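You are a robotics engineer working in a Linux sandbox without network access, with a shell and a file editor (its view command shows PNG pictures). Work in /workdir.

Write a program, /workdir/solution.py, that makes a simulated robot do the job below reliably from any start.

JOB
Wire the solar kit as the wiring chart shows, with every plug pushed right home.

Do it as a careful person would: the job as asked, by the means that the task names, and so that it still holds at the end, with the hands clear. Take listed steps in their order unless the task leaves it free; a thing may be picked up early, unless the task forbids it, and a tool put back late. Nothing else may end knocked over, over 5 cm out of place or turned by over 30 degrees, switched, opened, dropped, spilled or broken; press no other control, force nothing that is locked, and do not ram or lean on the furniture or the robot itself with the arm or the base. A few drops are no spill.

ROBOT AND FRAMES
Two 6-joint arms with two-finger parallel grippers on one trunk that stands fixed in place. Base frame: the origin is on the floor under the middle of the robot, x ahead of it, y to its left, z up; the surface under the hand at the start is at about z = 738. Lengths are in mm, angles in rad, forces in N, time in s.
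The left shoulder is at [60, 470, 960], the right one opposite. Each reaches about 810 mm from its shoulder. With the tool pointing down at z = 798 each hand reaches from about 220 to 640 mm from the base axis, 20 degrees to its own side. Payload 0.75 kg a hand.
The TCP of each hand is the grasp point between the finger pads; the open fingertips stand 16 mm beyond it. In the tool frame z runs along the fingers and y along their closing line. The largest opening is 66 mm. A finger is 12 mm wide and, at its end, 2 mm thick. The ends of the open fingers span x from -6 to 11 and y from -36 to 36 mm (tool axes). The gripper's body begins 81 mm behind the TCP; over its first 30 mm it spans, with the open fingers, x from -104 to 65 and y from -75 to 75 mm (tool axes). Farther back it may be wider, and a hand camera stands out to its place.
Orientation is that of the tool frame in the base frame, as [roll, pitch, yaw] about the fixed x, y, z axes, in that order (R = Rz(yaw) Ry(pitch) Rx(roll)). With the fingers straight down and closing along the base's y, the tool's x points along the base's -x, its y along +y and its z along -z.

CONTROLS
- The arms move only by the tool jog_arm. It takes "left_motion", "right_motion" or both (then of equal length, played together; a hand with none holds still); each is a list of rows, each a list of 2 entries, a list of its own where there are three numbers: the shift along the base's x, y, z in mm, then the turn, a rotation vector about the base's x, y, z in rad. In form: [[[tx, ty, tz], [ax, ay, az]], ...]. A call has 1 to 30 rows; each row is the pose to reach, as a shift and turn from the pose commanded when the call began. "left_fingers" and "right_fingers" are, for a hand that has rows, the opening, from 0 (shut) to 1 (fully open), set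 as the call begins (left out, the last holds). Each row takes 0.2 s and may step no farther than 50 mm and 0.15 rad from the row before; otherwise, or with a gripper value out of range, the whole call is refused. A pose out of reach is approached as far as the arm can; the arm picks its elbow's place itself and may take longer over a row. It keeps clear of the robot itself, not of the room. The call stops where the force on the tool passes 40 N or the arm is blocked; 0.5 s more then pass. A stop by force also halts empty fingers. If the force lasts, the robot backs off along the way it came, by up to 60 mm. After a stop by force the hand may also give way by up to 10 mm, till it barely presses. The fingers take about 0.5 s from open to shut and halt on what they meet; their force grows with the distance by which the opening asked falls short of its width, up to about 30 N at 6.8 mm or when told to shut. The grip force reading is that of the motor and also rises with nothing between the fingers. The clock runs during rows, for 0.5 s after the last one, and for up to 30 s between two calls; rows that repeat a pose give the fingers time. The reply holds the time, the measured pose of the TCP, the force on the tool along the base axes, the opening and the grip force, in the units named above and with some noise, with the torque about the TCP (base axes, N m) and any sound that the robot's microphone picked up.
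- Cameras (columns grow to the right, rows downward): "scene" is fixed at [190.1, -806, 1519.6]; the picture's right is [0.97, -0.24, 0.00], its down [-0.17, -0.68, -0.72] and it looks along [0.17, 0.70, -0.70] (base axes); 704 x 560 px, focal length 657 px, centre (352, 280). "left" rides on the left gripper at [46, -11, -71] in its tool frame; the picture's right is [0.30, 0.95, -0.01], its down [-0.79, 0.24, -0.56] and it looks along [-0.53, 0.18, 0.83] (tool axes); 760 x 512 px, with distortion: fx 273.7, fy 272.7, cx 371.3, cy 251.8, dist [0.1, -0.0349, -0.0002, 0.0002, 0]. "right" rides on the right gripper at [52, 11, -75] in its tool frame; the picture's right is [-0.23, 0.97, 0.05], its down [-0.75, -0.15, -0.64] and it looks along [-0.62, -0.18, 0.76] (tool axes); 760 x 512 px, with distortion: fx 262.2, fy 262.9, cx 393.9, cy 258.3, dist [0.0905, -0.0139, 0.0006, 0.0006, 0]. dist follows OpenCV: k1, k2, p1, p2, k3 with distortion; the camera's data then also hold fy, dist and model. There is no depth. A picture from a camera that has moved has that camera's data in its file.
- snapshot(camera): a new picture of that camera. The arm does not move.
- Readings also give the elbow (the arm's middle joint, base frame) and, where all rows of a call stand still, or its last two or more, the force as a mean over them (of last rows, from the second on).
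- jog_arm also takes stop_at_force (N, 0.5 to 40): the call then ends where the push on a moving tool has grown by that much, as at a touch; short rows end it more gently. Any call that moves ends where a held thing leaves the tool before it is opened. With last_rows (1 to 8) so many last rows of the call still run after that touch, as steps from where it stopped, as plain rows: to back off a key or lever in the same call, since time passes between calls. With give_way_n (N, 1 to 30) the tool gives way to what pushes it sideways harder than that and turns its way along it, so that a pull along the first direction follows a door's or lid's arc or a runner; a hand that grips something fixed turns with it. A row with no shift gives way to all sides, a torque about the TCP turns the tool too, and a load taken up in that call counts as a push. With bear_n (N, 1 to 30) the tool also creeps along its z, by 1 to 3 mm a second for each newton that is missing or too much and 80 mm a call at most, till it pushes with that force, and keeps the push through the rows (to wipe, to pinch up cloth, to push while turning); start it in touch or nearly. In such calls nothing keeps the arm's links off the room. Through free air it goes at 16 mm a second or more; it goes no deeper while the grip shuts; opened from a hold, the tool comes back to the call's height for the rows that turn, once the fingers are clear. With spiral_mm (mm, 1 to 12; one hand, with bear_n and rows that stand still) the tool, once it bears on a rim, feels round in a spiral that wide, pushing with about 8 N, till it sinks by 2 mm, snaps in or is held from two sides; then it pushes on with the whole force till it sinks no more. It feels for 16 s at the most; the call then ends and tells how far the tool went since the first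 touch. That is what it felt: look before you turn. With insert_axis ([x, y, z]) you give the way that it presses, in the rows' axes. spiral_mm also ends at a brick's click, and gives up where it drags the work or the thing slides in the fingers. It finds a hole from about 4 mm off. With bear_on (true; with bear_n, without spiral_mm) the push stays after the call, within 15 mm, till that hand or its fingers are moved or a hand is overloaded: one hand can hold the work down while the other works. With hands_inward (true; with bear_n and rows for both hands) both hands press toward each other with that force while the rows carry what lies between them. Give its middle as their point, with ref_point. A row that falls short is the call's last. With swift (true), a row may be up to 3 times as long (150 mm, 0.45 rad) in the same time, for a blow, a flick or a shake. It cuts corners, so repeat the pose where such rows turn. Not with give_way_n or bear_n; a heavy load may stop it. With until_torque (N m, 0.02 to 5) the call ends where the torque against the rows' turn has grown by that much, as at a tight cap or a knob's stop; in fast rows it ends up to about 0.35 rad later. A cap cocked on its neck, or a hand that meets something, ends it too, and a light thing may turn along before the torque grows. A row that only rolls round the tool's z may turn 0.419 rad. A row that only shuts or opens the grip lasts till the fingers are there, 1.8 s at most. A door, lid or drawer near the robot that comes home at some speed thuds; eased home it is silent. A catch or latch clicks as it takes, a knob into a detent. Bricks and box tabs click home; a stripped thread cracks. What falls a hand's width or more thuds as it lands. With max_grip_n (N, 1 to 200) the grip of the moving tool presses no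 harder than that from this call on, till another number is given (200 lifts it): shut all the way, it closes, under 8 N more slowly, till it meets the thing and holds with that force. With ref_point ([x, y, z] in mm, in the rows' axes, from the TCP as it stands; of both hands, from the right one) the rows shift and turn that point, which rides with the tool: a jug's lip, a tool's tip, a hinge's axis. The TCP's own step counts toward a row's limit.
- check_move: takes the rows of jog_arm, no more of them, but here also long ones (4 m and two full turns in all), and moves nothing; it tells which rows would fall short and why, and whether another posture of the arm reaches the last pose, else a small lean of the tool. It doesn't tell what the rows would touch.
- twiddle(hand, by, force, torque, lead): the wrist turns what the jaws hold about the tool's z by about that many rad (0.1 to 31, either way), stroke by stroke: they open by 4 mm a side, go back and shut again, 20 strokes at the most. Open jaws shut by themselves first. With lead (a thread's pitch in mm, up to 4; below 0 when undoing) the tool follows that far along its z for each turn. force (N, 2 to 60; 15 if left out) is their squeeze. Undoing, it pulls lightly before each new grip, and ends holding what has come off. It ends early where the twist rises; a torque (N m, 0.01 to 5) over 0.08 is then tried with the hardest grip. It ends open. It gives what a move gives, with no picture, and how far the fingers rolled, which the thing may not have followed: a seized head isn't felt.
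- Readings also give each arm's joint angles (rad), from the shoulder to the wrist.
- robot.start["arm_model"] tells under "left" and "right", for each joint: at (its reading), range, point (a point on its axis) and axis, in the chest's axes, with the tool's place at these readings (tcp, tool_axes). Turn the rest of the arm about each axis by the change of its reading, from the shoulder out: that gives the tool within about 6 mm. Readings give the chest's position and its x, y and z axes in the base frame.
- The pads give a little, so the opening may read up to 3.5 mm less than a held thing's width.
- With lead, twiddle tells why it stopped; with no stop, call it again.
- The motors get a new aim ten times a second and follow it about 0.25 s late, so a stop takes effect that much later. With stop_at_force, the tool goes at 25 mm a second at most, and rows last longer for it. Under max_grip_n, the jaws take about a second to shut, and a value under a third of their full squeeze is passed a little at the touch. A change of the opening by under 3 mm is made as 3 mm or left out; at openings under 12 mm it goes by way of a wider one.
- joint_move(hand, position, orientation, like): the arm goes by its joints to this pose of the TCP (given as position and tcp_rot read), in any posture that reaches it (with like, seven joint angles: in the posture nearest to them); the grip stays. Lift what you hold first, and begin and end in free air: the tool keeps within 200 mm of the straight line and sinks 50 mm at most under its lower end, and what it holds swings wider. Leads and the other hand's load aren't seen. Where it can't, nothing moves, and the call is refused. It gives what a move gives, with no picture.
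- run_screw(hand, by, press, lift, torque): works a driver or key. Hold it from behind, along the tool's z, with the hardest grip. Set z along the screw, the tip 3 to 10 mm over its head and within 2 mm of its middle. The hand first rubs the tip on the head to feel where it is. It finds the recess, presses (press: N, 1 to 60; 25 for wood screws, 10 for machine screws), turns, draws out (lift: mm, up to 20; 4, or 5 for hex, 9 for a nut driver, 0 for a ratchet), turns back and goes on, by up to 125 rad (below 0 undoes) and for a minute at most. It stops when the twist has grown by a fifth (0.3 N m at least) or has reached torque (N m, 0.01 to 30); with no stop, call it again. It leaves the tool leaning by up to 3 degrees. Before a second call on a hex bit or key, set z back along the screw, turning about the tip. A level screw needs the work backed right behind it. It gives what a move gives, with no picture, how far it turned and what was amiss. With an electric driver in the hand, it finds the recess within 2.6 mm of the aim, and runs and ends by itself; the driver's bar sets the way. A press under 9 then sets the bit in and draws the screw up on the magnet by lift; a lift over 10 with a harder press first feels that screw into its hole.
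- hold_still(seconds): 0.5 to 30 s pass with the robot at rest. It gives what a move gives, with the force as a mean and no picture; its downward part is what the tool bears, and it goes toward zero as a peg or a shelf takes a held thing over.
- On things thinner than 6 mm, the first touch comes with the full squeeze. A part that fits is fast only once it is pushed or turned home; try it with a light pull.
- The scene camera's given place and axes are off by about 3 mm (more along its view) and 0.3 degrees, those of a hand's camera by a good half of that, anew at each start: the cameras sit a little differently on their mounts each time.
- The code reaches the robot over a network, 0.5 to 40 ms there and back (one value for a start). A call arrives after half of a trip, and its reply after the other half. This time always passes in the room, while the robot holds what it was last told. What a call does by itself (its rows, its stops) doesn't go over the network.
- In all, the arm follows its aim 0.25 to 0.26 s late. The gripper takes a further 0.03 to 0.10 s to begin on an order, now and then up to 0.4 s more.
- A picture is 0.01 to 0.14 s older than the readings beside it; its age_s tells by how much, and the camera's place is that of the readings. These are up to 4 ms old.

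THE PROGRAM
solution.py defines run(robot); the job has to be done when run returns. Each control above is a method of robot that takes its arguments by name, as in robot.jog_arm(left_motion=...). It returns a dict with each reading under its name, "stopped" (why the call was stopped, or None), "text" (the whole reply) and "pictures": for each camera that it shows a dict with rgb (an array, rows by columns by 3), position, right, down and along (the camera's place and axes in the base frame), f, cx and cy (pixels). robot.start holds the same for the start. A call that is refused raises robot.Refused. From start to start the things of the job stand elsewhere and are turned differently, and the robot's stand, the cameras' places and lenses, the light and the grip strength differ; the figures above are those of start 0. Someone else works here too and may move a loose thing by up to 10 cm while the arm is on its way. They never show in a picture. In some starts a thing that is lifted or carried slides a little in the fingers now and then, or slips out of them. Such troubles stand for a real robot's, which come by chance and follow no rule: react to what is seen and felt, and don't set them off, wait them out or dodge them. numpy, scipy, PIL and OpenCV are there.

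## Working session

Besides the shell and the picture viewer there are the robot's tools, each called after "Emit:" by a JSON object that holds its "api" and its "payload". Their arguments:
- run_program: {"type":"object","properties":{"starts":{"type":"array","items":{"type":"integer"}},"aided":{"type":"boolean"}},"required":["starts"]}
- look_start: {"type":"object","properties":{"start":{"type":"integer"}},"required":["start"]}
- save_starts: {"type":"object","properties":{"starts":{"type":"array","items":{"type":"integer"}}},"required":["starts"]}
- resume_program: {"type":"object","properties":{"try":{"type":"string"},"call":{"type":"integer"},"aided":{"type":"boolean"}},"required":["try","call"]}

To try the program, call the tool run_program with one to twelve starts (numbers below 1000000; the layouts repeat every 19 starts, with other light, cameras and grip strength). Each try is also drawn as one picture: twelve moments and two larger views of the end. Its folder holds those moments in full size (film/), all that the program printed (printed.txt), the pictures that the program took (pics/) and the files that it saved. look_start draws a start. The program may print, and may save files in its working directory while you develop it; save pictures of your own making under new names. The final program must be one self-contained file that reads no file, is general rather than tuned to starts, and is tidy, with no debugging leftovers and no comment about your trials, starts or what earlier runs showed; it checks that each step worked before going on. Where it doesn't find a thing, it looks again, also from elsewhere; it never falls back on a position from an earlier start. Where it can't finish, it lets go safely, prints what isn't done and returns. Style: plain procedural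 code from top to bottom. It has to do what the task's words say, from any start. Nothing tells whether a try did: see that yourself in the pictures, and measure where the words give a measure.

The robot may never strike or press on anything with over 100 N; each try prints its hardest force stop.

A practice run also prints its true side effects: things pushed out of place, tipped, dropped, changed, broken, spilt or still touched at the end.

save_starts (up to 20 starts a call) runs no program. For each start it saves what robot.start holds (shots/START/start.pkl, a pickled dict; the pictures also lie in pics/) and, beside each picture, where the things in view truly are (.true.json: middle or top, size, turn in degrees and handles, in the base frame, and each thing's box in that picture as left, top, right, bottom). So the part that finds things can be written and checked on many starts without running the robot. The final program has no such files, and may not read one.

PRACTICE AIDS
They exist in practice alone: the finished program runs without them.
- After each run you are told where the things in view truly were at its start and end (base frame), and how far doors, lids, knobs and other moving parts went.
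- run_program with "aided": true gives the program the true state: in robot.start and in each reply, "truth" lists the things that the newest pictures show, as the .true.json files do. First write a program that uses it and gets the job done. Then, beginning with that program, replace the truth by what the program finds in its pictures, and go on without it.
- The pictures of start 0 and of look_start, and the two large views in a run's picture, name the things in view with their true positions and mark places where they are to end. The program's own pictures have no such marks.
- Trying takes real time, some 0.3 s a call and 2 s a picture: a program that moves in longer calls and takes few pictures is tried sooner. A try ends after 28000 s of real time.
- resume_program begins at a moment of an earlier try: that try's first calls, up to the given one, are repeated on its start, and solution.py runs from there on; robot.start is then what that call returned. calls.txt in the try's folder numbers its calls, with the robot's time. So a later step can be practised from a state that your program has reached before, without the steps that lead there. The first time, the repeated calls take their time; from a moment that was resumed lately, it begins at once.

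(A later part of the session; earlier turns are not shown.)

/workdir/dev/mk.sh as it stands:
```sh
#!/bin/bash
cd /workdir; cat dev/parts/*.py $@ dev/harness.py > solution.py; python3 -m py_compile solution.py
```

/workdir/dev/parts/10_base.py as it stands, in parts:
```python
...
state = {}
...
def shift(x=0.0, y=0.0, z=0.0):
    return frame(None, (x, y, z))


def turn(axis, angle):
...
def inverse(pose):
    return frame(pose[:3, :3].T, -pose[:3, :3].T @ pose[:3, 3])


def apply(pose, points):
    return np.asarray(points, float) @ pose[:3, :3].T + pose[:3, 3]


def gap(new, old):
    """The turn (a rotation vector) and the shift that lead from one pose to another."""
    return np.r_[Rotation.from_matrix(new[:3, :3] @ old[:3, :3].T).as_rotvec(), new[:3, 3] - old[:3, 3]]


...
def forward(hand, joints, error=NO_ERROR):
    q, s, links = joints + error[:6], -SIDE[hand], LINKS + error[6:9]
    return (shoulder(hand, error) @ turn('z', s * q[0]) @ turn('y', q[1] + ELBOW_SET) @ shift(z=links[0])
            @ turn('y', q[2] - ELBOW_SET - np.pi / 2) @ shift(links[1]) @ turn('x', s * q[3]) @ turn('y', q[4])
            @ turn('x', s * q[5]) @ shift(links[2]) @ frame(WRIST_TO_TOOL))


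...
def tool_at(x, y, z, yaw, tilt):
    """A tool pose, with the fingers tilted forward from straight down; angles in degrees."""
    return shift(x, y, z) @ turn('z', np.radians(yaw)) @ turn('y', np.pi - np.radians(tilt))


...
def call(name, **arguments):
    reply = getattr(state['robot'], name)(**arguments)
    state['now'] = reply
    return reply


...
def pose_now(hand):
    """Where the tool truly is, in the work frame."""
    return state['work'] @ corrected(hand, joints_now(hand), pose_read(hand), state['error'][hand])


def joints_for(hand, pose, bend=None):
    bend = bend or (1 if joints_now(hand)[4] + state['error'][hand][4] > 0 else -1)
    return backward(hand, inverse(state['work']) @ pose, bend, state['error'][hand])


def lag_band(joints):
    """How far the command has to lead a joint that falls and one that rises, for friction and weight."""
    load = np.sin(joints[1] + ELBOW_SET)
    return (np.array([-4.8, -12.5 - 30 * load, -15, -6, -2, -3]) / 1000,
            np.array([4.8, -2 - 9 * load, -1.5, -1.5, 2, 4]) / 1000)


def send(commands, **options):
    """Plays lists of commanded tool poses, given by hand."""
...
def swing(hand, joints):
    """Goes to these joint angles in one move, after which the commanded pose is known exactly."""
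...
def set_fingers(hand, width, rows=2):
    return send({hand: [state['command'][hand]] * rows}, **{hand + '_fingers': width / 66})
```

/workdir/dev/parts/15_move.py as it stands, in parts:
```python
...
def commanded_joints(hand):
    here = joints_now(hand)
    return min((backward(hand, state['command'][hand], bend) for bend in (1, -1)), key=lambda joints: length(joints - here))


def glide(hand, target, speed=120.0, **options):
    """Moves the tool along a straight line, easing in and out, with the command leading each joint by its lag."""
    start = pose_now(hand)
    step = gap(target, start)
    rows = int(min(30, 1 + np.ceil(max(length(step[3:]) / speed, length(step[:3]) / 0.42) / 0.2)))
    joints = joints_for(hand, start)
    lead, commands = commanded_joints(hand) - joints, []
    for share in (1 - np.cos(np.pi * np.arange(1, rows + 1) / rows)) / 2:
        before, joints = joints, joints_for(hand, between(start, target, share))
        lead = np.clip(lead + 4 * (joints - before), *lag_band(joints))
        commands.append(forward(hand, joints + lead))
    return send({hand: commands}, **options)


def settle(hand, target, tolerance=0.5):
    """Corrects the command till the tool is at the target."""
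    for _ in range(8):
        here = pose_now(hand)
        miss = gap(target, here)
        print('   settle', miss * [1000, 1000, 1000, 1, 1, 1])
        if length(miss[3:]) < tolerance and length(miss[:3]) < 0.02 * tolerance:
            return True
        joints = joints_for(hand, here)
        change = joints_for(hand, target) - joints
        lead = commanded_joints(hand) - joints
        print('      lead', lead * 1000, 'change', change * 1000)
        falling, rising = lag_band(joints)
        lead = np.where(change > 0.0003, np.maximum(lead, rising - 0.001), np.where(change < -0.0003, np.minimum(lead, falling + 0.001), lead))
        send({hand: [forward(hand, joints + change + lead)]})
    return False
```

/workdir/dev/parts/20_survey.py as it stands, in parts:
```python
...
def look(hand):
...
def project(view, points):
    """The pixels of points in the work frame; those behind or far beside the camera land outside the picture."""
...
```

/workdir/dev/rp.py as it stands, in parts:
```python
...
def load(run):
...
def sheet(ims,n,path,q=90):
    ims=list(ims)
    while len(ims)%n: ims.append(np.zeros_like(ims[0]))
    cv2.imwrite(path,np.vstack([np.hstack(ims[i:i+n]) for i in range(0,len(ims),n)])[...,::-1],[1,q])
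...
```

```bash
cd /workdir; sed -n 55,95p runs/010_start0/calls.txt | tr '\n' ';'; cat > dev/exp2.py <<'EOF'

def show(hand,tag):
    n=state['now']; p=pose_now(hand)
    print(tag,'t',n['time'],'pos',p[:3,3],'lead',1000*(commanded_joints(hand)-joints_for(hand,p)),n.get('stopped') or '')
def run(robot):
    import pickle
    state.update(pickle.load(open('/workdir/runs/008_start0/state.pkl','rb')))
    state.update(robot=robot, now=robot.start)
    h='right'
    P=state['work']@shift(476,-261,744)@turn('z',np.radians(-15)); yaw=np.degrees(np.arctan2(P[1,0],P[0,0]))
    P=shift(P[0,3],P[1,3],6)@turn('z',np.radians(yaw))
    hold=tool_at(-9,0,12.3,0,40)
    G=P@hold
    set_fingers(h,34)
    swing(h,joints_for(h,shift(z=90)@G,1)); show(h,'above')
    glide(h,shift(z=30)@G); show(h,'glide')
    for i in range(4): call('hold_still',seconds=0.5); show(h,'hold')
    for i in range(5): send({h:[state['command'][h]]}); show(h,'same')
    for j in (3,4,0,2):
        for d in (4,4,4,-4,-4,-4):
            q=commanded_joints(h); q[j]+=d/1000; send({h:[forward(h,q)]}); show(h,'j%d %+d'%(j,d))
EOF
dev/mk.sh dev/exp2.py
```

```text
55 73.3 s joint_move;56 73.3 s snapshot;57 75.0 s joint_move;58 75.0 s snapshot;59 77.6 s joint_move;60 78.7 s jog_arm;61 80.8 s joint_move;62 80.8 s snapshot;63 82.2 s jog_arm;64 82.9 s jog_arm;65 83.7 s jog_arm;66 84.4 s jog_arm;67 85.1 s jog_arm;68 85.9 s jog_arm;69 86.6 s jog_arm;70 87.3 s jog_arm;71 87.3 s snapshot;72 88.7 s jog_arm;73 89.4 s jog_arm;74 90.2 s jog_arm;75 90.9 s jog_arm;76 91.6 s jog_arm;77 91.7 s snapshot;78 93.2 s jog_arm;79 93.2 s snapshot;80 94.6 s jog_arm;81 94.6 s snapshot;82 97.1 s jog_arm;83 97.2 s snapshot;84 98.7 s jog_arm;85 99.4 s jog_arm;86 100.2 s jog_arm;87 100.9 s jog_arm;88 100.9 s snapshot;89 101.7 s jog_arm;90 101.7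 s snapshot;91 102.4 s jog_arm;92 102.5 s snapshot;93 103.2 s jog_arm;94 103.2 s snapshot;95 104.0 s jog_arm;
```

Emit:
{"api": "resume_program", "payload": {"try": "008_start0", "call": 59}}

```text
start 0: the program ran to its end; ended at 108 s after 36 calls; force stops 0; side effects: none; picture: runs/011_start0/film.png
truly, at the start (base frame, mm): yellow lead middle [305.0, -41.0, 740.0]; yellow plug middle [366.0, 77.0, 744.0], turned -40.0 degrees; yellow plug middle [409.0, 4.0, 744.0], turned -39.0 degrees; white lead middle [351.0, -279.0, 741.0]; white plug middle [476.0, -261.0, 744.0], turned -105.0 degrees; white plug middle [451.0, -357.0, 744.0], turned -105.0 degrees; blue lead middle [276.0, 271.0, 740.0]; blue plug middle [394.0, 278.0, 744.0], turned -96.0 degrees; blue plug middle [385.0, 234.0, 744.0], turned -87.0 degrees; red lead middle [297.0, -223.0, 742.0]; red plug middle [391.0, -168.0, 744.0], turned -73.0 degrees; red plug middle [414.0, -198.0, 744.0], turned -61.0 degrees
truly, at the end (base frame, mm): yellow lead middle [305.0, -41.0, 740.0]; white lead middle [351.0, -279.0, 741.0]; white plug middle [476.0, -261.0, 744.0], turned -105.0 degrees; white plug middle [451.0, -357.0, 744.0], turned -105.0 degrees; blue lead middle [276.0, 271.0, 740.0]; blue plug middle [394.0, 278.0, 744.0], turned -96.0 degrees; blue plug middle [385.0, 234.0, 744.0], turned -87.0 degrees; red lead middle [297.0, -223.0, 742.0]; red plug middle [391.0, -168.0, 744.0], turned -73.0 degrees; red plug middle [414.0, -198.0, 744.0], turned -61.0 degrees; wiring chart middle [758.0, -136.0, 878.0], turned -84.0 degrees
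  -1.88   3.62] 
same t 88.5 pos [ -37.58 -255.8    48.97] lead [ -1.64  -8.33 -11.78  -5.18  -1.88   3.62] 
same t 89.2 pos [ -37.58 -255.8    48.97] lead [ -1.64  -8.33 -11.78  -5.18  -1.88   3.62] 
same t 89.9 pos [ -37.58 -255.8    48.97] lead [ -1.64  -8.33 -11.78  -5.18  -1.88   3.62] 
j3 +4 t 90.7 pos [ -37.58 -255.8    48.97] lead [ -1.64  -8.33 -11.78  -1.18  -1.88   3.62] 
j3 +4 t 91.4 pos [ -37.77 -255.46   48.47] lead [-1.53 -9.23 -9.8  -5.   -0.52  1.57] 
j3 +4 t 92.1 pos [ -37.77 -255.36   48.37] lead [-1.14 -9.3  -8.71 -5.44  0.34  4.5 ] 
j3 -4 t 92.8 pos [ -37.77 -255.36   48.37] lead [-1.14 -9.3  -8.71 -9.44  0.34  4.5 ] 
j3 -4 t 93.6 pos [ -36.42 -254.33   49.2 ] lead [ -0.69  -8.63 -10.24   6.61   5.1   -6.73] 
j3 -4 t 94.3 pos [ -36.32 -254.34   49.2 ] lead [-0.78 -9.2  -8.2  -3.03  3.53 -1.36] 
j4 +4 t 95.0 pos [ -35.27 -253.97   50.29] lead [ -1.59  -8.72  -9.04  12.57   5.79 -12.51] 
j4 +4 t 95.8 pos [ -35.27 -253.98   50.39] lead [ -1.59  -8.45  -9.05  12.2    9.66 -12.07] 
j4 +4 t 96.5 pos [ -36.94 -256.1    49.64] lead [-1.88 -8.67 -9.14 -7.47  5.24  2.18] 
j4 -4 t 97.2 pos [ -37.04 -256.09   49.64] lead [-2.05 -8.52 -9.46 -7.33  1.22  1.85] 
j4 -4 t 98.2 pos [ -36.04 -254.43   49.07] lead [ -1.36 -10.77  -7.59   1.1    5.05  -3.36] 
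j4 -4 t 98.9 pos [ -35.65 -254.5    49.36] lead [ -1.81 -11.27  -7.1    4.92  -1.36  -8.25] 
j0 +4 t 99.6 pos [ -36.28 -254.72   49.26] lead [  1.64 -10.72  -7.25  -1.86  -2.72  -3.66] 
j0 +4 t 100.4 pos [ -36.71 -253.97   48.49] lead [  5.11 -11.68  -7.47  -2.41   1.01  -0.6 ] 
j0 +4 t 101.1 pos [ -38.19 -251.39   48.52] lead [  2.83 -10.99  -7.49  -7.37   1.04   1.32] 
j0 -4 t 101.8 pos [ -38.19 -251.39   48.52] lead [ -1.17 -10.99  -7.49  -7.37   1.04   1.32] 
j0 -4 t 102.5 pos [ -37.79 -250.73   48.75] lead [ -5.32 -10.71  -8.42   1.14   3.77  -0.86] 
j0 -4 t 103.4 pos [ -36.28 -253.     49.01] lead [ -3.64 -11.12  -6.52  -0.08   2.57   3.03] 
j2 +4 t 104.1 pos [ -36.61 -253.26   48.91] lead [ -4.04 -11.21  -2.22  -4.33   0.67   1.05] 
j2 +4 t 104.8 pos [ -36.4  -253.18   49.01] lead [ -3.85 -11.02   0.49   2.38   1.9   -1.12] 
j2 +4 t 105.6 pos [ -38.11 -254.36   47.52] lead [ -4.67 -11.93  -2.42  11.19   1.31 -13.32] 
j2 -4 t 106.3 pos [ -38.22 -254.46   47.42] lead [ -4.63 -11.93  -7.    12.05   1.45 -14.32] 
j2 -4 t 107.2 pos [ -39.38 -255.02   46.83] lead [ -3.93 -10.76 -12.27   0.47   3.04  -2.17] 
j2 -4 t 108.1 pos [ -37.48 -253.69   48.32] lead [ -4.71 -11.67  -6.87 -10.2   -1.13   8.53]
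```

```bash
cd /workdir; head -18 runs/011_start0/printed.txt
```

```text
above t 80.8 pos [ -39.78 -258.61  111.46] lead [  1.26  -6.55 -15.39  -4.24  -4.7    3.3 ] 
glide t 82.2 pos [ -37.68 -255.78   49.16] lead [ -1.82  -7.64 -12.12  -5.8   -1.98   4.2 ] 
hold t 83.2 pos [ -37.58 -255.8    48.97] lead [ -1.64  -8.33 -11.78  -5.18  -1.88   3.62] 
hold t 84.2 pos [ -37.58 -255.8    48.97] lead [ -1.64  -8.33 -11.78  -5.18  -1.88   3.62] 
hold t 85.2 pos [ -37.58 -255.8    48.97] lead [ -1.64  -8.33 -11.78  -5.18  -1.88   3.62] 
hold t 86.2 pos [ -37.58 -255.8    48.97] lead [ -1.64  -8.33 -11.78  -5.18  -1.88   3.62] 
same t 87.0 pos [ -37.58 -255.8    48.97] lead [ -1.64  -8.33 -11.78  -5.18  -1.88   3.62] 
same t 87.7 pos [ -37.58 -255.8    48.97] lead [ -1.64  -8.33 -11.78  -5.18  -1.88   3.62] 
same t 88.5 pos [ -37.58 -255.8    48.97] lead [ -1.64  -8.33 -11.78  -5.18  -1.88   3.62] 
same t 89.2 pos [ -37.58 -255.8    48.97] lead [ -1.64  -8.33 -11.78  -5.18  -1.88   3.62] 
same t 89.9 pos [ -37.58 -255.8    48.97] lead [ -1.64  -8.33 -11.78  -5.18  -1.88   3.62] 
j3 +4 t 90.7 pos [ -37.58 -255.8    48.97] lead [ -1.64  -8.33 -11.78  -1.18  -1.88   3.62] 
j3 +4 t 91.4 pos [ -37.77 -255.46   48.47] lead [-1.53 -9.23 -9.8  -5.   -0.52  1.57] 
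j3 +4 t 92.1 pos [ -37.77 -255.36   48.37] lead [-1.14 -9.3  -8.71 -5.44  0.34  4.5 ] 
j3 -4 t 92.8 pos [ -37.77 -255.36   48.37] lead [-1.14 -9.3  -8.71 -9.44  0.34  4.5 ] 
j3 -4 t 93.6 pos [ -36.42 -254.33   49.2 ] lead [ -0.69  -8.63 -10.24   6.61   5.1   -6.73] 
j3 -4 t 94.3 pos [ -36.32 -254.34   49.2 ] lead [-0.78 -9.2  -8.2  -3.03  3.53 -1.36] 
j4 +4 t 95.0 pos [ -35.27 -253.97   50.29] lead [ -1.59  -8.72  -9.04  12.57   5.79 -12.51] 
```

```bash
cd /workdir; cat > dev/exp2.py <<'EOF'

def show(hand,tag):
    n=state['now']; p=pose_now(hand)
    print(tag,'t',n['time'],'pos',p[:3,3].round(1),'lead',(1000*(commanded_joints(hand)-joints_for(hand,p))).round(1),n.get('stopped') or '')
def run(robot):
    import pickle
    state.update(pickle.load(open('/workdir/runs/008_start0/state.pkl','rb')))
    state.update(robot=robot, now=robot.start)
    h='right'
    P=state['work']@shift(476,-261,744)@turn('z',np.radians(-15)); yaw=np.degrees(np.arctan2(P[1,0],P[0,0]))
    P=shift(P[0,3],P[1,3],6)@turn('z',np.radians(yaw))
    hold=tool_at(-9,0,12.3,0,40)
    G=P@hold
    set_fingers(h,34)
    swing(h,joints_for(h,shift(z=90)@G,1)); show(h,'above')
    for mode in ('joint',{'give_way_n':30},{'swift':True},{'stop_at_force':40},'three'):
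        swing(h,joints_for(h,shift(z=40)@G,1)); show(h,mode)
        for j,d in [(0,4),(0,4),(0,4),(0,4),(0,4),(0,-4),(0,-4),(0,-4),(0,-4),(0,-4)]:
            q=commanded_joints(h); q[j]+=d/1000
            if mode=='joint': swing(h,q-np.mean(lag_band(q),0))
            elif mode=='three': send({h:[forward(h,q)]*3})
            else: send({h:[forward(h,q)]},**mode)
            show(h,'j%d %+d'%(j,d))
    print(' '*1500)
EOF
dev/mk.sh dev/exp2.py
```

```text
(no output)
```

Emit:
{"api": "resume_program", "payload": {"try": "008_start0", "call": 59}}

```text
start 0: the program ran to its end; ended at 126 s after 57 calls; force stops 0; side effects: none; picture: runs/012_start0/film.png
truly, at the start (base frame, mm): yellow lead middle [305.0, -41.0, 740.0]; yellow plug middle [366.0, 77.0, 744.0], turned -40.0 degrees; yellow plug middle [409.0, 4.0, 744.0], turned -39.0 degrees; white lead middle [351.0, -279.0, 741.0]; white plug middle [476.0, -261.0, 744.0], turned -105.0 degrees; white plug middle [451.0, -357.0, 744.0], turned -105.0 degrees; blue lead middle [276.0, 271.0, 740.0]; blue plug middle [394.0, 278.0, 744.0], turned -96.0 degrees; blue plug middle [385.0, 234.0, 744.0], turned -87.0 degrees; red lead middle [297.0, -223.0, 742.0]; red plug middle [391.0, -168.0, 744.0], turned -73.0 degrees; red plug middle [414.0, -198.0, 744.0], turned -61.0 degrees
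truly, at the end (base frame, mm): yellow lead middle [305.0, -41.0, 740.0]; white lead middle [351.0, -279.0, 741.0]; white plug middle [476.0, -261.0, 744.0], turned -105.0 degrees; white plug middle [451.0, -357.0, 744.0], turned -105.0 degrees; blue lead middle [276.0, 271.0, 740.0]; blue plug middle [394.0, 278.0, 744.0], turned -96.0 degrees; blue plug middle [385.0, 234.0, 744.0], turned -87.0 degrees; red lead middle [297.0, -223.0, 742.0]; red plug middle [391.0, -168.0, 744.0], turned -73.0 degrees; red plug middle [414.0, -198.0, 744.0], turned -61.0 degrees; wiring chart middle [758.0, -136.0, 878.0], turned -84.0 degrees
37.9 -251.7   62.8] lead [ -6.8 -11.5  -4.1  -7.4   0.5   2.2] 
three t 114.2 pos [ -37.5 -252.8   62.7] lead [ -3.  -10.6  -5.3  -7.1   4.3   3.1] 
j0 +4 t 115.4 pos [ -36.9 -253.4   63.5] lead [  0.6 -10.7  -4.8  -1.4  -1.4  -2.3] 
j0 +4 t 116.5 pos [ -37.2 -253.    63.4] lead [  3.1 -10.9  -4.9  -2.   -2.2  -3.1] 
j0 +4 t 117.6 pos [ -38.7 -250.8   63. ] lead [  2.2 -10.9  -4.4 -10.   -1.3   2.2] 
j0 +4 t 118.8 pos [ -39.5 -250.6   62.9] lead [  4.9 -10.   -5.1 -14.8  -1.5   8.9] 
j0 +4 t 119.9 pos [ -39.3 -247.4   63.5] lead [  3.2 -10.7  -5.6   2.5   1.   -8.4] 
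j0 -4 t 121.0 pos [ -39.3 -247.4   63.5] lead [ -0.6 -10.7  -4.8  -0.8   0.8  -3.6] 
j0 -4 t 122.2 pos [ -39.5 -247.5   63.4] lead [ -4.9 -10.9  -4.2  -4.5  -0.3  -1.4] 
j0 -4 t 123.3 pos [ -39.3 -247.5   63.3] lead [ -8.5 -11.   -4.6  -2.5   0.9  -3. ] 
j0 -4 t 124.4 pos [ -38.2 -250.6   63.1] lead [ -4.8 -10.5  -4.6  -6.1   2.1   1.4] 
j0 -4 t 125.6 pos [ -37.7 -251.8   62.7] lead [ -4.7 -10.7  -5.   -6.9   5.1   6.2]
```

```bash
cd /workdir; cut -c1-250 runs/012_start0/printed.txt
```

```text
above t 80.8 pos [ -39.7 -258.9  111.6] lead [  1.6  -6.3 -14.8  -5.8  -6.1   3.8] 
joint t 81.8 pos [ -35.7 -255.1   65.6] lead [ 1.4 -5.5 -4.1 -8.1 -1.7  4.9] 
j0 +4 t 82.5 pos [ -35.8 -254.2   65. ] lead [ 4.2 -7.2 -4.4 -3.6  0.9  3. ] 
j0 +4 t 83.2 pos [ -36.5 -253.3   64.8] lead [ 5.6 -7.5 -5.6 -2.3  0.9  0.9] 
j0 +4 t 84.0 pos [ -37.6 -250.7   64.9] lead [ 3.4 -7.8 -5.1 -3.7  0.2  1.5] 
j0 +4 t 84.7 pos [ -37.9 -250.2   64.9] lead [ 5.9 -8.3 -4.7 -4.8 -0.8  1.3] 
j0 +4 t 85.4 pos [ -39.3 -247.5   64.6] lead [  3.1  -9.5  -3.  -11.   -2.2   3.9] 
j0 -4 t 86.2 pos [ -39.4 -246.9   64.5] lead [ -0.6  -9.2  -3.8 -10.6   2.1   7.4] 
j0 -4 t 86.9 pos [ -38.  -246.3   65.4] lead [-4.7 -9.5 -3.5  4.3  2.7 -3. ] 
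j0 -4 t 87.6 pos [ -37.9 -248.7   64.9] lead [-3.6 -9.4 -5.   0.4  3.5 -4.2] 
j0 -4 t 88.3 pos [ -38.  -249.2   64.7] lead [-6.6 -9.6 -4.9 -3.6  3.7 -3.2] 
j0 -4 t 89.1 pos [ -36.8 -252.2   64.8] lead [-3.9 -9.4 -5.4 -3.8  3.4 -3.2] 
{'give_way_n': 30} t 89.8 pos [ -36.5 -251.9   65. ] lead [-3.8 -6.5 -4.8 -1.9  3.8 -0.7] 
j0 +4 t 90.5 pos [ -36.5 -251.9   65. ] lead [ 0.1 -6.6 -4.7 -2.   3.9 -0.6] 
j0 +4 t 91.4 pos [ -36.6 -252.    65. ] lead [ 3.9 -6.4 -5.8  0.9  3.9 -4.3] 
j0 +4 t 92.1 pos [ -36.5 -251.    64.9] lead [ 6.5 -7.3 -4.4  1.6  4.5 -3.5] 
j0 +4 t 92.8 pos [ -37.4 -249.3   64.7] lead [ 6.6 -7.7 -3.3 -3.8  4.3 -0.2] 
j0 +4 t 93.6 pos [ -38.3 -247.5   64.9] lead [ 6.2 -7.  -4.1 -3.2  4.7 -0.2] 
j0 -4 t 94.3 pos [ -38.3 -247.5   65. ] lead [ 2.2 -6.8 -4.1 -3.6  4.7  0.2] 
j0 -4 t 95.0 pos [ -38.1 -247.    65.1] lead [-2.  -6.7 -5.3  4.1  6.9 -3.7] 
j0 -4 t 95.8 pos [ -37.7 -247.9   64.9] lead [-3.8 -7.  -5.7  5.2  7.2 -5. ] 
j0 -4 t 96.5 pos [ -37.3 -248.9   65.1] lead [-6.  -6.8 -5.   2.9  5.7 -4.1] 
j0 -4 t 97.4 pos [ -36.5 -251.2   64.7] lead [-4.3 -6.9 -5.7  3.   7.  -2.7] 
{'swift': True} t 98.2 pos [ -36.7 -251.2   64.6] lead [-4.7 -7.1 -5.1 -0.4  6.1 -1.6] 
j0 +4 t 98.9 pos [ -36.8 -251.7   64.7] lead [-1.1 -7.4 -5.5  1.1  3.  -4.8] 
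j0 +4 t 99.6 pos [ -36.9 -251.9   64.9] lead [ 4.  -5.8 -6.1 -2.2  5.1 -0.1] 
j0 +4 t 100.4 pos [ -36.9 -251.4   64.9] lead [ 7.2 -6.  -5.6 -2.4  5.1  0.3] 
j0 +4 t 101.1 pos [ -38.  -248.5   64.8] lead [ 4.4 -6.8 -4.7 -2.6  4.5 -4.6] 
j0 +4 t 101.8 pos [ -39.5 -247.2   63.7] lead [ 3.2 -9.7 -5.1 -2.7  1.7 -3.4] 
j0 -4 t 102.5 pos [ -39.5 -247.3   63.7] lead [-0.9 -9.9 -4.6 -4.2  0.8  0.2] 
j0 -4 t 103.3 pos [ -39.7 -247.3   63.6] lead [-4.3 -9.2 -5.  -7.1  2.7  6. ] 
j0 -4 t 104.0 pos [ -39.1 -248.5   63.5] lead [-5.1 -9.  -6.1 -4.3  4.2  2.7] 
j0 -4 t 104.7 pos [ -38.3 -249.3   64.1] lead [-8.  -8.8 -5.4 -0.2  1.  -2.3] 
j0 -4 t 105.5 pos [ -37.5 -251.7   63.6] lead [ -6.7 -10.1  -4.1  -5.2  -0.    1.3] 
{'stop_at_force': 40} t 106.2 pos [ -37.2 -252.    63.6] lead [ -5.5 -10.1  -4.1  -4.6   0.6   1.7] 
j0 +4 t 106.9 pos [ -37.5 -252.1   63.5] lead [-0.8 -9.4 -4.8 -6.6  2.6  2.3] 
j0 +4 t 107.7 pos [ -37.8 -252.8   63.5] lead [ 3.4 -8.7 -6.1 -7.8  0.9  1.6] 
j0 +4 t 108.4 pos [ -38.2 -251.6   63.4] lead [ 4.5 -9.5 -4.9 -9.5 -0.2  4. ] 
j0 +4 t 109.1 pos [ -38.8 -250.2   62.9] lead [  5.6 -10.7  -4.5  -9.9   0.6   4. ] 
j0 +4 t 109.9 pos [ -38.9 -247.7   63.9] lead [  4.2 -10.   -5.4   3.1   1.1  -1.6] 
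j0 -4 t 110.6 pos [ -38.9 -247.7   63.9] lead [  0.2 -10.   -5.4   3.1   1.1  -1.6] 
j0 -4 t 111.3 pos [ -39.4 -248.    63.5] lead [ -4.4 -10.4  -6.    0.4  -0.6  -3.4] 
j0 -4 t 112.0 pos [ -39.7 -248.2   63.1] lead [ -8.5 -11.3  -4.4  -6.8  -2.6   1.3] 
j0 -4 t 112.8 pos [ -38.6 -250.7   63. ] lead [ -6.5 -11.1  -5.3  -4.5  -1.2   0.4] 
j0 -4 t 113.5 pos [ -37.9 -251.7   62.8] lead [ -6.8 -11.5  -4.1  -7.4   0.5   2.2] 
three t 114.2 pos [ -37.5 -252.8   62.7] lead [ -3.  -10.6  -5.3  -7.1   4.3   3.1] 
j0 +4 t 115.4 pos [ -36.9 -253.4   63.5] lead [  0.6 -10.7  -4.8  -1.4  -1.4  -2.3] 
j0 +4 t 116.5 pos [ -37.2 -253.    63.4] lead [  3.1 -10.9  -4.9  -2.   -2.2  -3.1] 
j0 +4 t 117.6 pos [ -38.7 -250.8   63. ] lead [  2.2 -10.9  -4.4 -10.   -1.3   2.2] 
j0 +4 t 118.8 pos [ -39.5 -250.6   62.9] lead [  4.9 -10.   -5.1 -14.8  -1.5   8.9] 
j0 +4 t 119.9 pos [ -39.3 -247.4   63.5] lead [  3.2 -10.7  -5.6   2.5   1.   -8.4] 
j0 -4 t 121.0 pos [ -39.3 -247.4   63.5] lead [ -0.6 -10.7  -4.8  -0.8   0.8  -3.6] 
j0 -4 t 122.2 pos [ -39.5 -247.5   63.4] lead [ -4.9 -10.9  -4.2  -4.5  -0.3  -1.4] 
j0 -4 t 123.3 pos [ -39.3 -247.5   63.3] lead [ -8.5 -11.   -4.6  -2.5   0.9  -3. ] 
j0 -4 t 124.4 pos [ -38.2 -250.6   63.1] lead [ -4.8 -10.5  -4.6  -6.1   2.1   1.4] 
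j0 -4 t 125.6 pos [ -37.7 -251.8   62.7] lead [ -4.7 -10.7  -5.   -6.9   5.1   6.2] 
                                                                                                                                                                                                                                                          
```

```bash
cd /workdir; cat >> dev/rp.py <<'EOF'
def zoom(v,centre,half=50,k=6,lines=(),flip=True):
    c=np.round(project(v,centre)).astype(int)
    M=np.array([[k,0,-(c[0]-half)*k],[0,k,-(c[1]-half)*k]],float)
    im=cv2.warpAffine(v['rgb'],M,(2*half*k,2*half*k),flags=cv2.INTER_CUBIC)
    for pts,col in lines:
        p=(project(v,pts)-(c-half))*k
        cv2.polylines(im,[np.round(p*16).astype(np.int32)],False,col,1,cv2.LINE_AA,4)
    return np.ascontiguousarray(im[::-1,::-1]) if flip else im
def plug_lines(P,w=13,col=(255,0,255)):
    L=[]; a=np.linspace(0,2*np.pi,25)
    for x in (-15,15): L.append([[x,sy*w/2,sz*6] for sy,sz in [(1,1),(1,-1),(-1,-1),(-1,1),(1,1)]])
    for sy,sz in [(1,1),(1,-1),(-1,-1),(-1,1)]: L.append([[x,sy*w/2,sz*6] for x in (-15,15)])
    for x,r in ((25,2.75),(-25,3.25)): L.append(np.c_[a*0+x,r*np.cos(a),r*np.sin(a)])
    return [(apply(P,l),col) for l in L]
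def ring_lines(s,col=(0,255,0)):
    a=np.linspace(0,2*np.pi,25); return [(s+np.c_[a*0,r*np.cos(a),r*np.sin(a)],col) for r in (3.25,7.25)]
EOF
cat > dev/t9.py <<'EOF'
exec(open('/workdir/dev/rp.py').read())
V,T,log=load('010*')
hold=inverse(tool_at(-13.5,0,12.3,0,40))
ims=[]
for i in (2,3,4,5,6,7):
    v=V[i]; P=v['tool']@hold
    ims.append(zoom(v,P[:3,3],45,6,plug_lines(P)+ring_lines(state['sockets'][3])))
sheet(ims,3,'/workdir/v/a.jpg')
EOF
python3 dev/t9.py
```

```text
(no output)
```

View /workdir/v/a.jpg

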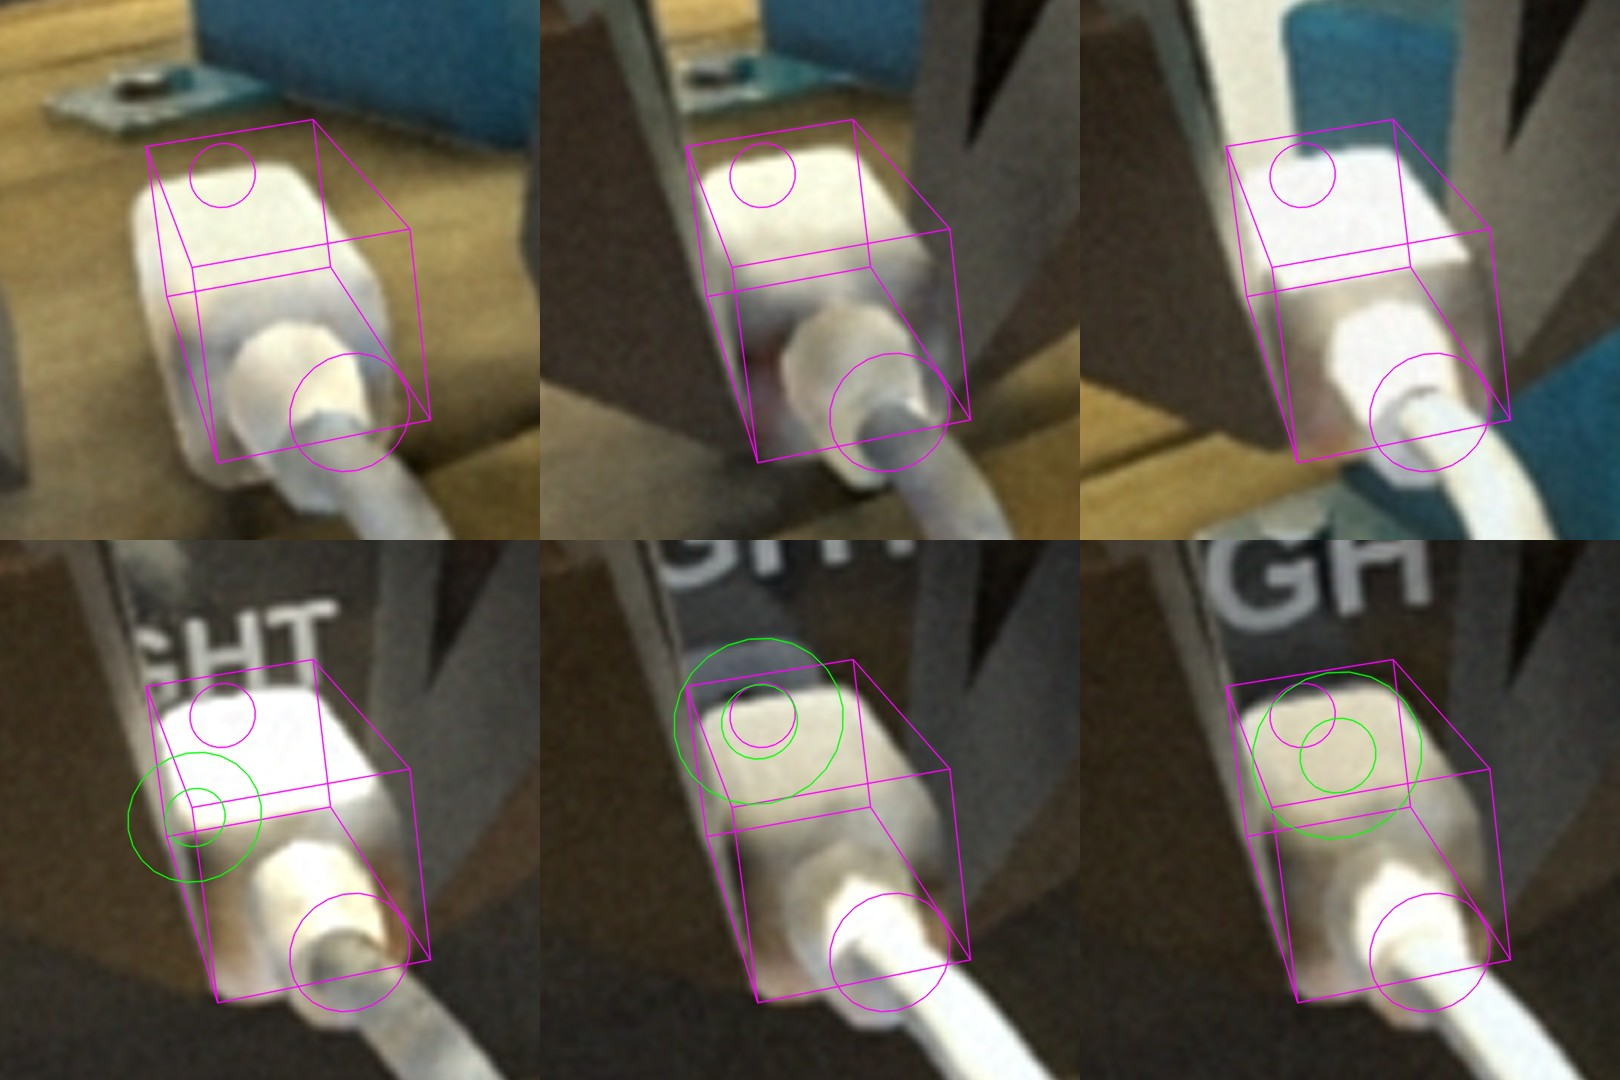

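```bash
cd /workdir; cat > dev/exp2.py <<'EOF'

def show(hand,tag):
    n=state['now']; p=pose_now(hand)
    print(tag,'t',n['time'],'tip',apply(p@hold,[25,0,0]).round(1)-state['sockets'][3],'F',(state['work'][:3,:3]@n[hand+'_force']).round(1),'w',n[hand+'_width'],n.get('stopped') or '')
hold=inverse(tool_at(-13.5,0,12.3,0,40))
def run(robot):
    import pickle
    state.update(pickle.load(open('/workdir/runs/008_start0/state.pkl','rb')))
    state.update(robot=robot, now=robot.start)
    h='right'
    show(h,'pre')
    ax=state['work'][0,:3].tolist()
    r=call('jog_arm',right_motion=[[[0,0,0],[0,0,0]]]*5,bear_n=25,spiral_mm=5,insert_axis=ax); show(h,'spiral'); look(h)
    r=call('jog_arm',right_motion=[[[0,0,0],[0,0,0]]]*1); show(h,'still'); look(h)
    r=call('jog_arm',right_motion=[[[0,0,0],[0,0,0]]]*10,bear_n=28,insert_axis=ax); show(h,'bear'); look(h)
    for i in range(5):
        r=call('jog_arm',right_motion=[[[-4*a for a in ax],[0,0,0]]]*1); show(h,'pull'); look(h)
EOF
dev/mk.sh dev/exp2.py
```

```text
(no output)
```

Emit:
{"api": "resume_program", "payload": {"try": "010_start0", "call": 87}}

```text
start 0: the program ran to its end; ended at 125 s after 16 calls; force stops 0; side effects: sk white lead a is still touched; picture: runs/013_start0/film.png
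truly, at the start (base frame, mm): yellow lead middle [305.0, -41.0, 740.0]; yellow plug middle [366.0, 77.0, 744.0], turned -40.0 degrees; yellow plug middle [409.0, 4.0, 744.0], turned -39.0 degrees; white lead middle [351.0, -279.0, 741.0]; white plug middle [476.0, -261.0, 744.0], turned -105.0 degrees; white plug middle [451.0, -357.0, 744.0], turned -105.0 degrees; blue lead middle [276.0, 271.0, 740.0]; blue plug middle [394.0, 278.0, 744.0], turned -96.0 degrees; blue plug middle [385.0, 234.0, 744.0], turned -87.0 degrees; red lead middle [297.0, -223.0, 742.0]; red plug middle [391.0, -168.0, 744.0], turned -73.0 degrees; red plug middle [414.0, -198.0, 744.0], turned -61.0 degrees
truly, at the end (base frame, mm): yellow lead middle [305.0, -41.0, 740.0]; yellow plug middle [366.0, 77.0, 744.0], turned -40.0 degrees; yellow plug middle [409.0, 4.0, 744.0], turned -39.0 degrees; white lead middle [365.0, -210.0, 744.0]; white plug middle [471.0, -54.0, 774.0], turned -82.0 degrees; white plug middle [451.0, -357.0, 744.0], turned -115.0 degrees; blue lead middle [276.0, 271.0, 740.0]; blue plug middle [394.0, 278.0, 744.0], turned -96.0 degrees; blue plug middle [385.0, 234.0, 744.0], turned -87.0 degrees; red lead middle [297.0, -175.0, 742.0]; red plug middle [387.0, -123.0, 744.0], turned -73.0 degrees; red plug middle [408.0, -139.0, 744.0], turned -88.0 degrees; wiring chart middle [758.0, -136.0, 878.0], turned -84.0 degrees
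pre t 100.9 tip [-1.92 -0.05  0.55] F [ 0.4  0.5 -1.2] w 11.9 
   #1 ['the right tool went since the first touch: [0.3, -0.4, -2.2]']
spiral t 118.2 tip [0.38 7.05 3.65] F [-14.   -3.6   4. ] w 11.9 
still t 119.0 tip [0.38 7.05 3.65] F [-13.3  -3.8   5. ] w 11.9 
bear t 121.6 tip [ 14.28  20.65 -15.25] F [-19.5  -4.2  -2.6] w 12.2 
pull t 122.4 tip [ 17.68  21.45 -12.25] F [-13.3   0.2  -3.2] w 11.9 
pull t 123.1 tip [ 18.28  21.45 -12.35] F [-8.9  5.8 -3. ] w 11.9 
pull t 123.9 tip [ 18.48  19.45 -11.75] F [-4.8  5.7 -1.8] w 11.9 
pull t 124.7 tip [ 18.68  14.85 -10.35] F [-4.4  4.3 -2.6] w 11.9 
pull t 125.5 tip [18.68 11.45 -9.35] F [-3.5  4.4 -2. ] w 11.9
```

```bash
cd /workdir; python3 - <<'EOF'
s=open('dev/parts/15_move.py').read()
s=s.replace("lead = np.clip(lead + 4 * (joints - before), *lag_band(joints))","lead = np.clip(lead + 30 * (joints - before), *lag_band(joints))")
s=s.replace("        print('   settle', miss * [1000, 1000, 1000, 1, 1, 1])\n","").replace("        print('      lead', lead * 1000, 'change', change * 1000)\n","")
open('dev/parts/15_move.py','w').write(s)
EOF
cat > dev/exp2.py <<'EOF'

def tip(hand): return apply(pose_now(hand)@hold,[25,0,0])-state['sockets'][3]*[0,1,1]
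def force(hand): return (state['work'][:3,:3]@state['now'][hand+'_force']).round(1)
hold=inverse(tool_at(-13.5,0,12.3,0,40))
def run(robot):
    import pickle
    state.update(pickle.load(open('/workdir/runs/008_start0/state.pkl','rb')))
    state.update(robot=robot, now=robot.start)
    h='right'; s=state['sockets'][3]
    at=lambda x,y,z: shift(x-25,s[1]+y,s[2]+z)@inverse(hold)
    swing(h,joints_for(h,at(-8,0,0)))
    for y in (-2,-1,0,1,2,3,4):
        for z in (-1,0,1,2,3,4):
            glide(h,at(-9,y,z),60); glide(h,at(-2,y,z),20); a=tip(h); glide(h,at(4,y,z),15); print(y,z,a.round(1),tip(h).round(1),force(h),'HIT' if tip(h)[0]>1.2 else ''); look(h)
    print(' '*1500)
EOF
dev/mk.sh dev/exp2.py
```

```text
(no output)
```

Emit:
{"api": "resume_program", "payload": {"try": "010_start0", "call": 87}}

```text
start 0: the program ran to its end; ended at 243 s after 169 calls; force stops 0; side effects: sk white lead a is still touched; picture: runs/014_start0/film.png
truly, at the start (base frame, mm): yellow lead middle [305.0, -41.0, 740.0]; yellow plug middle [366.0, 77.0, 744.0], turned -40.0 degrees; yellow plug middle [409.0, 4.0, 744.0], turned -39.0 degrees; white lead middle [351.0, -279.0, 741.0]; white plug middle [476.0, -261.0, 744.0], turned -105.0 degrees; white plug middle [451.0, -357.0, 744.0], turned -105.0 degrees; blue lead middle [276.0, 271.0, 740.0]; blue plug middle [394.0, 278.0, 744.0], turned -96.0 degrees; blue plug middle [385.0, 234.0, 744.0], turned -87.0 degrees; red lead middle [297.0, -223.0, 742.0]; red plug middle [391.0, -168.0, 744.0], turned -73.0 degrees; red plug middle [414.0, -198.0, 744.0], turned -61.0 degrees
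truly, at the end (base frame, mm): yellow lead middle [305.0, -41.0, 740.0]; yellow plug middle [366.0, 77.0, 744.0], turned -40.0 degrees; yellow plug middle [409.0, 4.0, 744.0], turned -39.0 degrees; white lead middle [355.0, -222.0, 750.0]; white plug middle [463.0, -63.0, 781.0], turned -87.0 degrees; white plug middle [451.0, -357.0, 744.0], turned -108.0 degrees; blue lead middle [276.0, 271.0, 740.0]; blue plug middle [394.0, 278.0, 744.0], turned -96.0 degrees; blue plug middle [385.0, 234.0, 744.0], turned -87.0 degrees; red lead middle [288.0, -183.0, 742.0]; red plug middle [376.0, -115.0, 744.0], turned -67.0 degrees; red plug middle [382.0, -132.0, 744.0], turned -67.0 degrees; wiring chart middle [758.0, -136.0, 878.0], turned -84.0 degrees
 [ 1.   0.9 -2.6] [-5.9 -4.1  1.6] 
2 0 [-1.5 -0.3 -0.4] [ 0.9  1.1 -2.6] [-5.7 -2.6  1.7] 
2 1 [-1.5  1.2  1.2] [1.3 2.5 1. ] [-8.9 -7.   5.5] HIT
2 2 [-1.   1.8  1.4] [3.3 1.3 1.4] [-6.  -4.5  3.8] HIT
2 3 [-2.  -0.3  3.5] [2.4 0.9 2.9] [-4.9 -3.3  2.6] HIT
2 4 [-1.3  0.6  4. ] [3.4 0.9 3.6] [-5.6 -4.5  3.4] HIT
3 -1 [-1.5  2.3 -1. ] [ 1.1  2.5 -3.2] [-6.5 -2.4  2.5] 
3 0 [-2.   1.8  0.1] [ 1.2  2.6 -1.5] [-6.5 -3.7  2.2] HIT
3 1 [-0.5  2.1  1.1] [1.7 1.6 1. ] [-8.  -5.5  3.9] HIT
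3 2 [-1.7  2.5  2.1] [3.  1.1 2. ] [-4.8 -4.4  2.6] HIT
3 3 [-1.4  2.   3.6] [3.6 1.  3.4] [-5.4 -5.6  3.4] HIT
3 4 [-1.6  1.7  4.4] [3.3 1.  3.8] [-5.2 -4.6  2.3] HIT
4 -1 [-1.2  3.4 -0.4] [ 1.5  4.  -1.6] [-5.  -3.1  2. ] HIT
4 0 [-0.9  2.6  0.3] [ 1.2  4.3 -1.6] [-5.8 -2.7  2.5] 
4 1 [-1.1  2.9  1.3] [1.7 2.4 1.1] [-10.5  -6.1   5.4] HIT
4 2 [-0.8  2.2  3.2] [3.5 1.2 3.7] [-5.8 -4.8  2.8] HIT
4 3 [-1.2  3.9  3.4] [3.4 1.8 3.6] [-6.6 -5.6  2.6] HIT
4 4 [-1.6  3.2  5.1] [3.3 2.1 3.8] [-4.2 -4.4  2.9] HIT
```

```bash
cd /workdir; cut -c1-150 runs/014_start0/printed.txt
```

```text
-2 -1 [-1.9 -1.5 -0.5] [ 1.   0.8 -1. ] [-4.4 -1.6  2.5] 
-2 0 [-2.4 -1.4 -0.2] [ 1.   0.5 -0.2] [-3.2 -2.6  0.9] 
-2 1 [-1.9 -3.1  0.9] [ 0.7 -0.2  0.4] [-3.5 -1.6  1.5] 
-2 2 [-1.4 -1.8  1.9] [ 1.  -0.1  0.8] [-3.7 -2.9  1.9] 
-2 3 [-2.7 -2.5  3.2] [ 1.5 -0.3  2.5] [-4.  -2.6  1.2] HIT
-2 4 [-1.8 -1.8  3.6] [ 1.  -0.7  2.5] [-3.4 -2.   0.1] 
-1 -1 [-2.4 -1.9 -0.7] [ 0.4  0.5 -3. ] [-5.6 -2.7  1.8] 
-1 0 [-2.8 -1.6  0.2] [ 0.5  0.1 -0.6] [-6.1 -2.7  2.9] 
-1 1 [-2.  -1.5  1.4] [2.6 0.1 2. ] [-5.5 -3.8  3.3] HIT
-1 2 [-2.  -1.8  2.2] [ 1.7 -0.2  2. ] [-4.1 -3.4  1.7] HIT
-1 3 [-2.1 -1.4  3. ] [ 1.4 -0.1  2.5] [-4.2 -2.9  1.3] HIT
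-1 4 [-2.4 -1.7  3.5] [2.  0.1 3.1] [-4.1 -3.4  0.9] HIT
0 -1 [-2.3 -0.8  0.1] [ 1.2 -0.   0. ] [-9.  -5.9  5.2] HIT
0 0 [-1.5 -1.1  0.1] [1.5 1.3 0.3] [-8.4 -4.3  5.7] HIT
0 1 [-1.7  0.7  1.1] [1.3 0.6 0.3] [-4.  -2.1  1.8] HIT
0 2 [-1.6 -0.3  2.4] [2.6 0.4 1.9] [-4.3 -4.6  3.1] HIT
0 3 [-1.6 -0.3  3.2] [ 1.8 -0.1  2.1] [-3.4 -3.   2.2] HIT
0 4 [-1.5 -1.1  3.6] [ 2.2 -0.   3.2] [-4.8 -4.4  1.4] HIT
1 -1 [-2.   0.8 -1.7] [ 0.9  2.7 -2. ] [-3.2 -2.2  1.2] 
1 0 [-1.6  0.9  0.7] [1.8 1.1 0.9] [-8.4 -5.2  5.4] HIT
1 1 [-1.8  0.6  1.3] [2.5 0.6 1.2] [-4.8 -3.7  1.9] HIT
1 2 [-1.9  0.6  1.5] [2.3 0.6 1.2] [-4.  -3.5  1.4] HIT
1 3 [-1.7  0.1  2.8] [2.9 1.  2.7] [-4.7 -4.2  3.9] HIT
1 4 [-1.5 -0.8  3.4] [2.8 0.4 3.2] [-4.4 -3.3  0.6] HIT
2 -1 [-1.5 -0.  -1.3] [ 1.   0.9 -2.6] [-5.9 -4.1  1.6] 
2 0 [-1.5 -0.3 -0.4] [ 0.9  1.1 -2.6] [-5.7 -2.6  1.7] 
2 1 [-1.5  1.2  1.2] [1.3 2.5 1. ] [-8.9 -7.   5.5] HIT
2 2 [-1.   1.8  1.4] [3.3 1.3 1.4] [-6.  -4.5  3.8] HIT
2 3 [-2.  -0.3  3.5] [2.4 0.9 2.9] [-4.9 -3.3  2.6] HIT
2 4 [-1.3  0.6  4. ] [3.4 0.9 3.6] [-5.6 -4.5  3.4] HIT
3 -1 [-1.5  2.3 -1. ] [ 1.1  2.5 -3.2] [-6.5 -2.4  2.5] 
3 0 [-2.   1.8  0.1] [ 1.2  2.6 -1.5] [-6.5 -3.7  2.2] HIT
3 1 [-0.5  2.1  1.1] [1.7 1.6 1. ] [-8.  -5.5  3.9] HIT
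3 2 [-1.7  2.5  2.1] [3.  1.1 2. ] [-4.8 -4.4  2.6] HIT
3 3 [-1.4  2.   3.6] [3.6 1.  3.4] [-5.4 -5.6  3.4] HIT
3 4 [-1.6  1.7  4.4] [3.3 1.  3.8] [-5.2 -4.6  2.3] HIT
4 -1 [-1.2  3.4 -0.4] [ 1.5  4.  -1.6] [-5.  -3.1  2. ] HIT
4 0 [-0.9  2.6  0.3] [ 1.2  4.3 -1.6] [-5.8 -2.7  2.5] 
4 1 [-1.1  2.9  1.3] [1.7 2.4 1.1] [-10.5  -6.1   5.4] HIT
4 2 [-0.8  2.2  3.2] [3.5 1.2 3.7] [-5.8 -4.8  2.8] HIT
4 3 [-1.2  3.9  3.4] [3.4 1.8 3.6] [-6.6 -5.6  2.6] HIT
4 4 [-1.6  3.2  5.1] [3.3 2.1 3.8] [-4.2 -4.4  2.9] HIT
                                                                                                                                                      
```

```bash
cd /workdir; tail -1 runs/014_start0/calls.txt; cat > dev/exp2.py <<'EOF'

def tip(hand): return apply(pose_now(hand)@hold,[25,0,0])-state['sockets'][3]*[0,1,1]
def force(hand): return (state['work'][:3,:3]@state['now'][hand+'_force']).round(1)
hold=inverse(tool_at(-13.5,0,12.3,0,40))
K=np.array([90,265,210,75,180,15.])
def jac(h,q): 
    f=lambda q: apply(state['work']@forward(h,q,state['error'][h])@hold,[20,0,0]); return np.array([f(q+d)-f(q) for d in 1e-5*np.eye(6)]).T*1e5
def run(robot):
    import pickle
    state.update(pickle.load(open('/workdir/runs/014_start0/state.pkl','rb')))
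    state.update(robot=robot, now=robot.start)
    h='right'; s=state['sockets'][3]
    at=lambda x,y,z: shift(x-25,s[1]+y,s[2]+z)@inverse(hold)
    for F in (0,2,4,6,8,10,13,16,19,22,25,28,15,0,-2,-4,-6,-8,-10,-12,-15,-18,-21,0):
        x=tip(h)[0]; sg=1 if F>=0 else -1
        q=joints_for(h,at(x+sg,1,2.8)); dq=q-joints_for(h,at(x,1,2.8))
        lead=np.where(dq>0,*lag_band(q)[::-1])+jac(h,q).T@[F,0,0]/1000/K
        q0=commanded_joints(h)
        send({h:[forward(h,q0+(q+lead-q0)*t) for t in (.33,.67,1)]}); print(F,tip(h).round(1),(gap(pose_now(h),at(x,1,2.8))[:3]*1000).round(),force(h),(1000*(commanded_joints(h)-joints_for(h,pose_now(h)))).round()); look(h)
        if tip(h)[0]<0: break
    print(' '*1500)
EOF
dev/mk.sh dev/exp2.py
```

```text
256 243.0 s snapshot
```

Emit:
{"api": "resume_program", "payload": {"try": "014_start0", "call": 255}}

```text
start 0: the program ran to its end; ended at 270 s after 46 calls; force stops 0; side effects: sk white lead a is still touched; picture: runs/015_start0/film.png
truly, at the start (base frame, mm): yellow lead middle [305.0, -41.0, 740.0]; yellow plug middle [366.0, 77.0, 744.0], turned -40.0 degrees; yellow plug middle [409.0, 4.0, 744.0], turned -39.0 degrees; white lead middle [351.0, -279.0, 741.0]; white plug middle [476.0, -261.0, 744.0], turned -105.0 degrees; white plug middle [451.0, -357.0, 744.0], turned -105.0 degrees; blue lead middle [276.0, 271.0, 740.0]; blue plug middle [394.0, 278.0, 744.0], turned -96.0 degrees; blue plug middle [385.0, 234.0, 744.0], turned -87.0 degrees; red lead middle [297.0, -223.0, 742.0]; red plug middle [391.0, -168.0, 744.0], turned -73.0 degrees; red plug middle [414.0, -198.0, 744.0], turned -61.0 degrees
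truly, at the end (base frame, mm): yellow lead middle [305.0, -41.0, 740.0]; yellow plug middle [409.0, 4.0, 744.0], turned -39.0 degrees; white lead middle [346.0, -216.0, 749.0]; white plug middle [421.0, -34.0, 774.0], turned -81.0 degrees; white plug middle [451.0, -357.0, 744.0], turned -109.0 degrees; blue lead middle [276.0, 271.0, 740.0]; blue plug middle [394.0, 278.0, 744.0], turned -96.0 degrees; blue plug middle [385.0, 234.0, 744.0], turned -87.0 degrees; red lead middle [288.0, -183.0, 742.0]; red plug middle [376.0, -115.0, 744.0], turned -66.0 degrees; red plug middle [381.0, -132.0, 744.0], turned -66.0 degrees; wiring chart middle [758.0, -136.0, 878.0], turned -84.0 degrees
] [-30.3  -4.9   2.3] [-120.  -20.  -47.  -38.    5.   -4.]
15 [10.9  1.6  3.2] [ 2. -1.  3.] [-18.1  -4.5   4.3] [-68. -14. -36. -17.   2.  -8.]
0 [11.1  1.4  2.8] [ 2. -0.  2.] [-6.  -4.   3.1] [ -6.  -8. -19.   1.   1.  -6.]
-2 [10.8  1.3  2.8] [-0. -6.  2.] [ 5.7  4.2 -4.2] [ 13. -38.  -0.   9.   4.  -6.]
-4 [10.7  1.1  2.8] [ 1. -7.  5.] [ 8.   3.2 -2. ] [ 22. -36.  -1.  17.   8.  -9.]
-6 [10.4  0.7  2.9] [-5. -5.  9.] [12.5  4.4 -4.9] [ 30. -34.   1.  15.   6.   2.]
-8 [10.4  0.7  2.8] [-2. -5. 10.] [14.2  4.8 -4.8] [ 40. -32.   0.  20.  11.  -0.]
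-10 [10.4  0.6  2.8] [-2. -5. 11.] [12.9  4.5 -3.8] [ 49. -31.   2.  24.  12.  -0.]
-12 [10.3  0.4  2.8] [-0. -6.  7.] [15.6  4.6 -5.4] [ 57. -30.   4.  29.  10.  -7.]
-15 [9.9 0.2 2.7] [-2. -2.  8.] [17.6  4.1 -5.5] [ 70. -28.   8.  23.   9.   4.]
-18 [8.3 0.1 2.8] [-5. -4.  2.] [16.5  2.8 -1.7] [ 78. -28.  12.  29.  -1.  -4.]
   #45 ['heard: pop']
-21 [-35.8  36.3  -3.7] [-3. 23. 79.] [ 1.1  0.9 -1.5] [ -3. -24.  -2.   3.   1.   0.]
```

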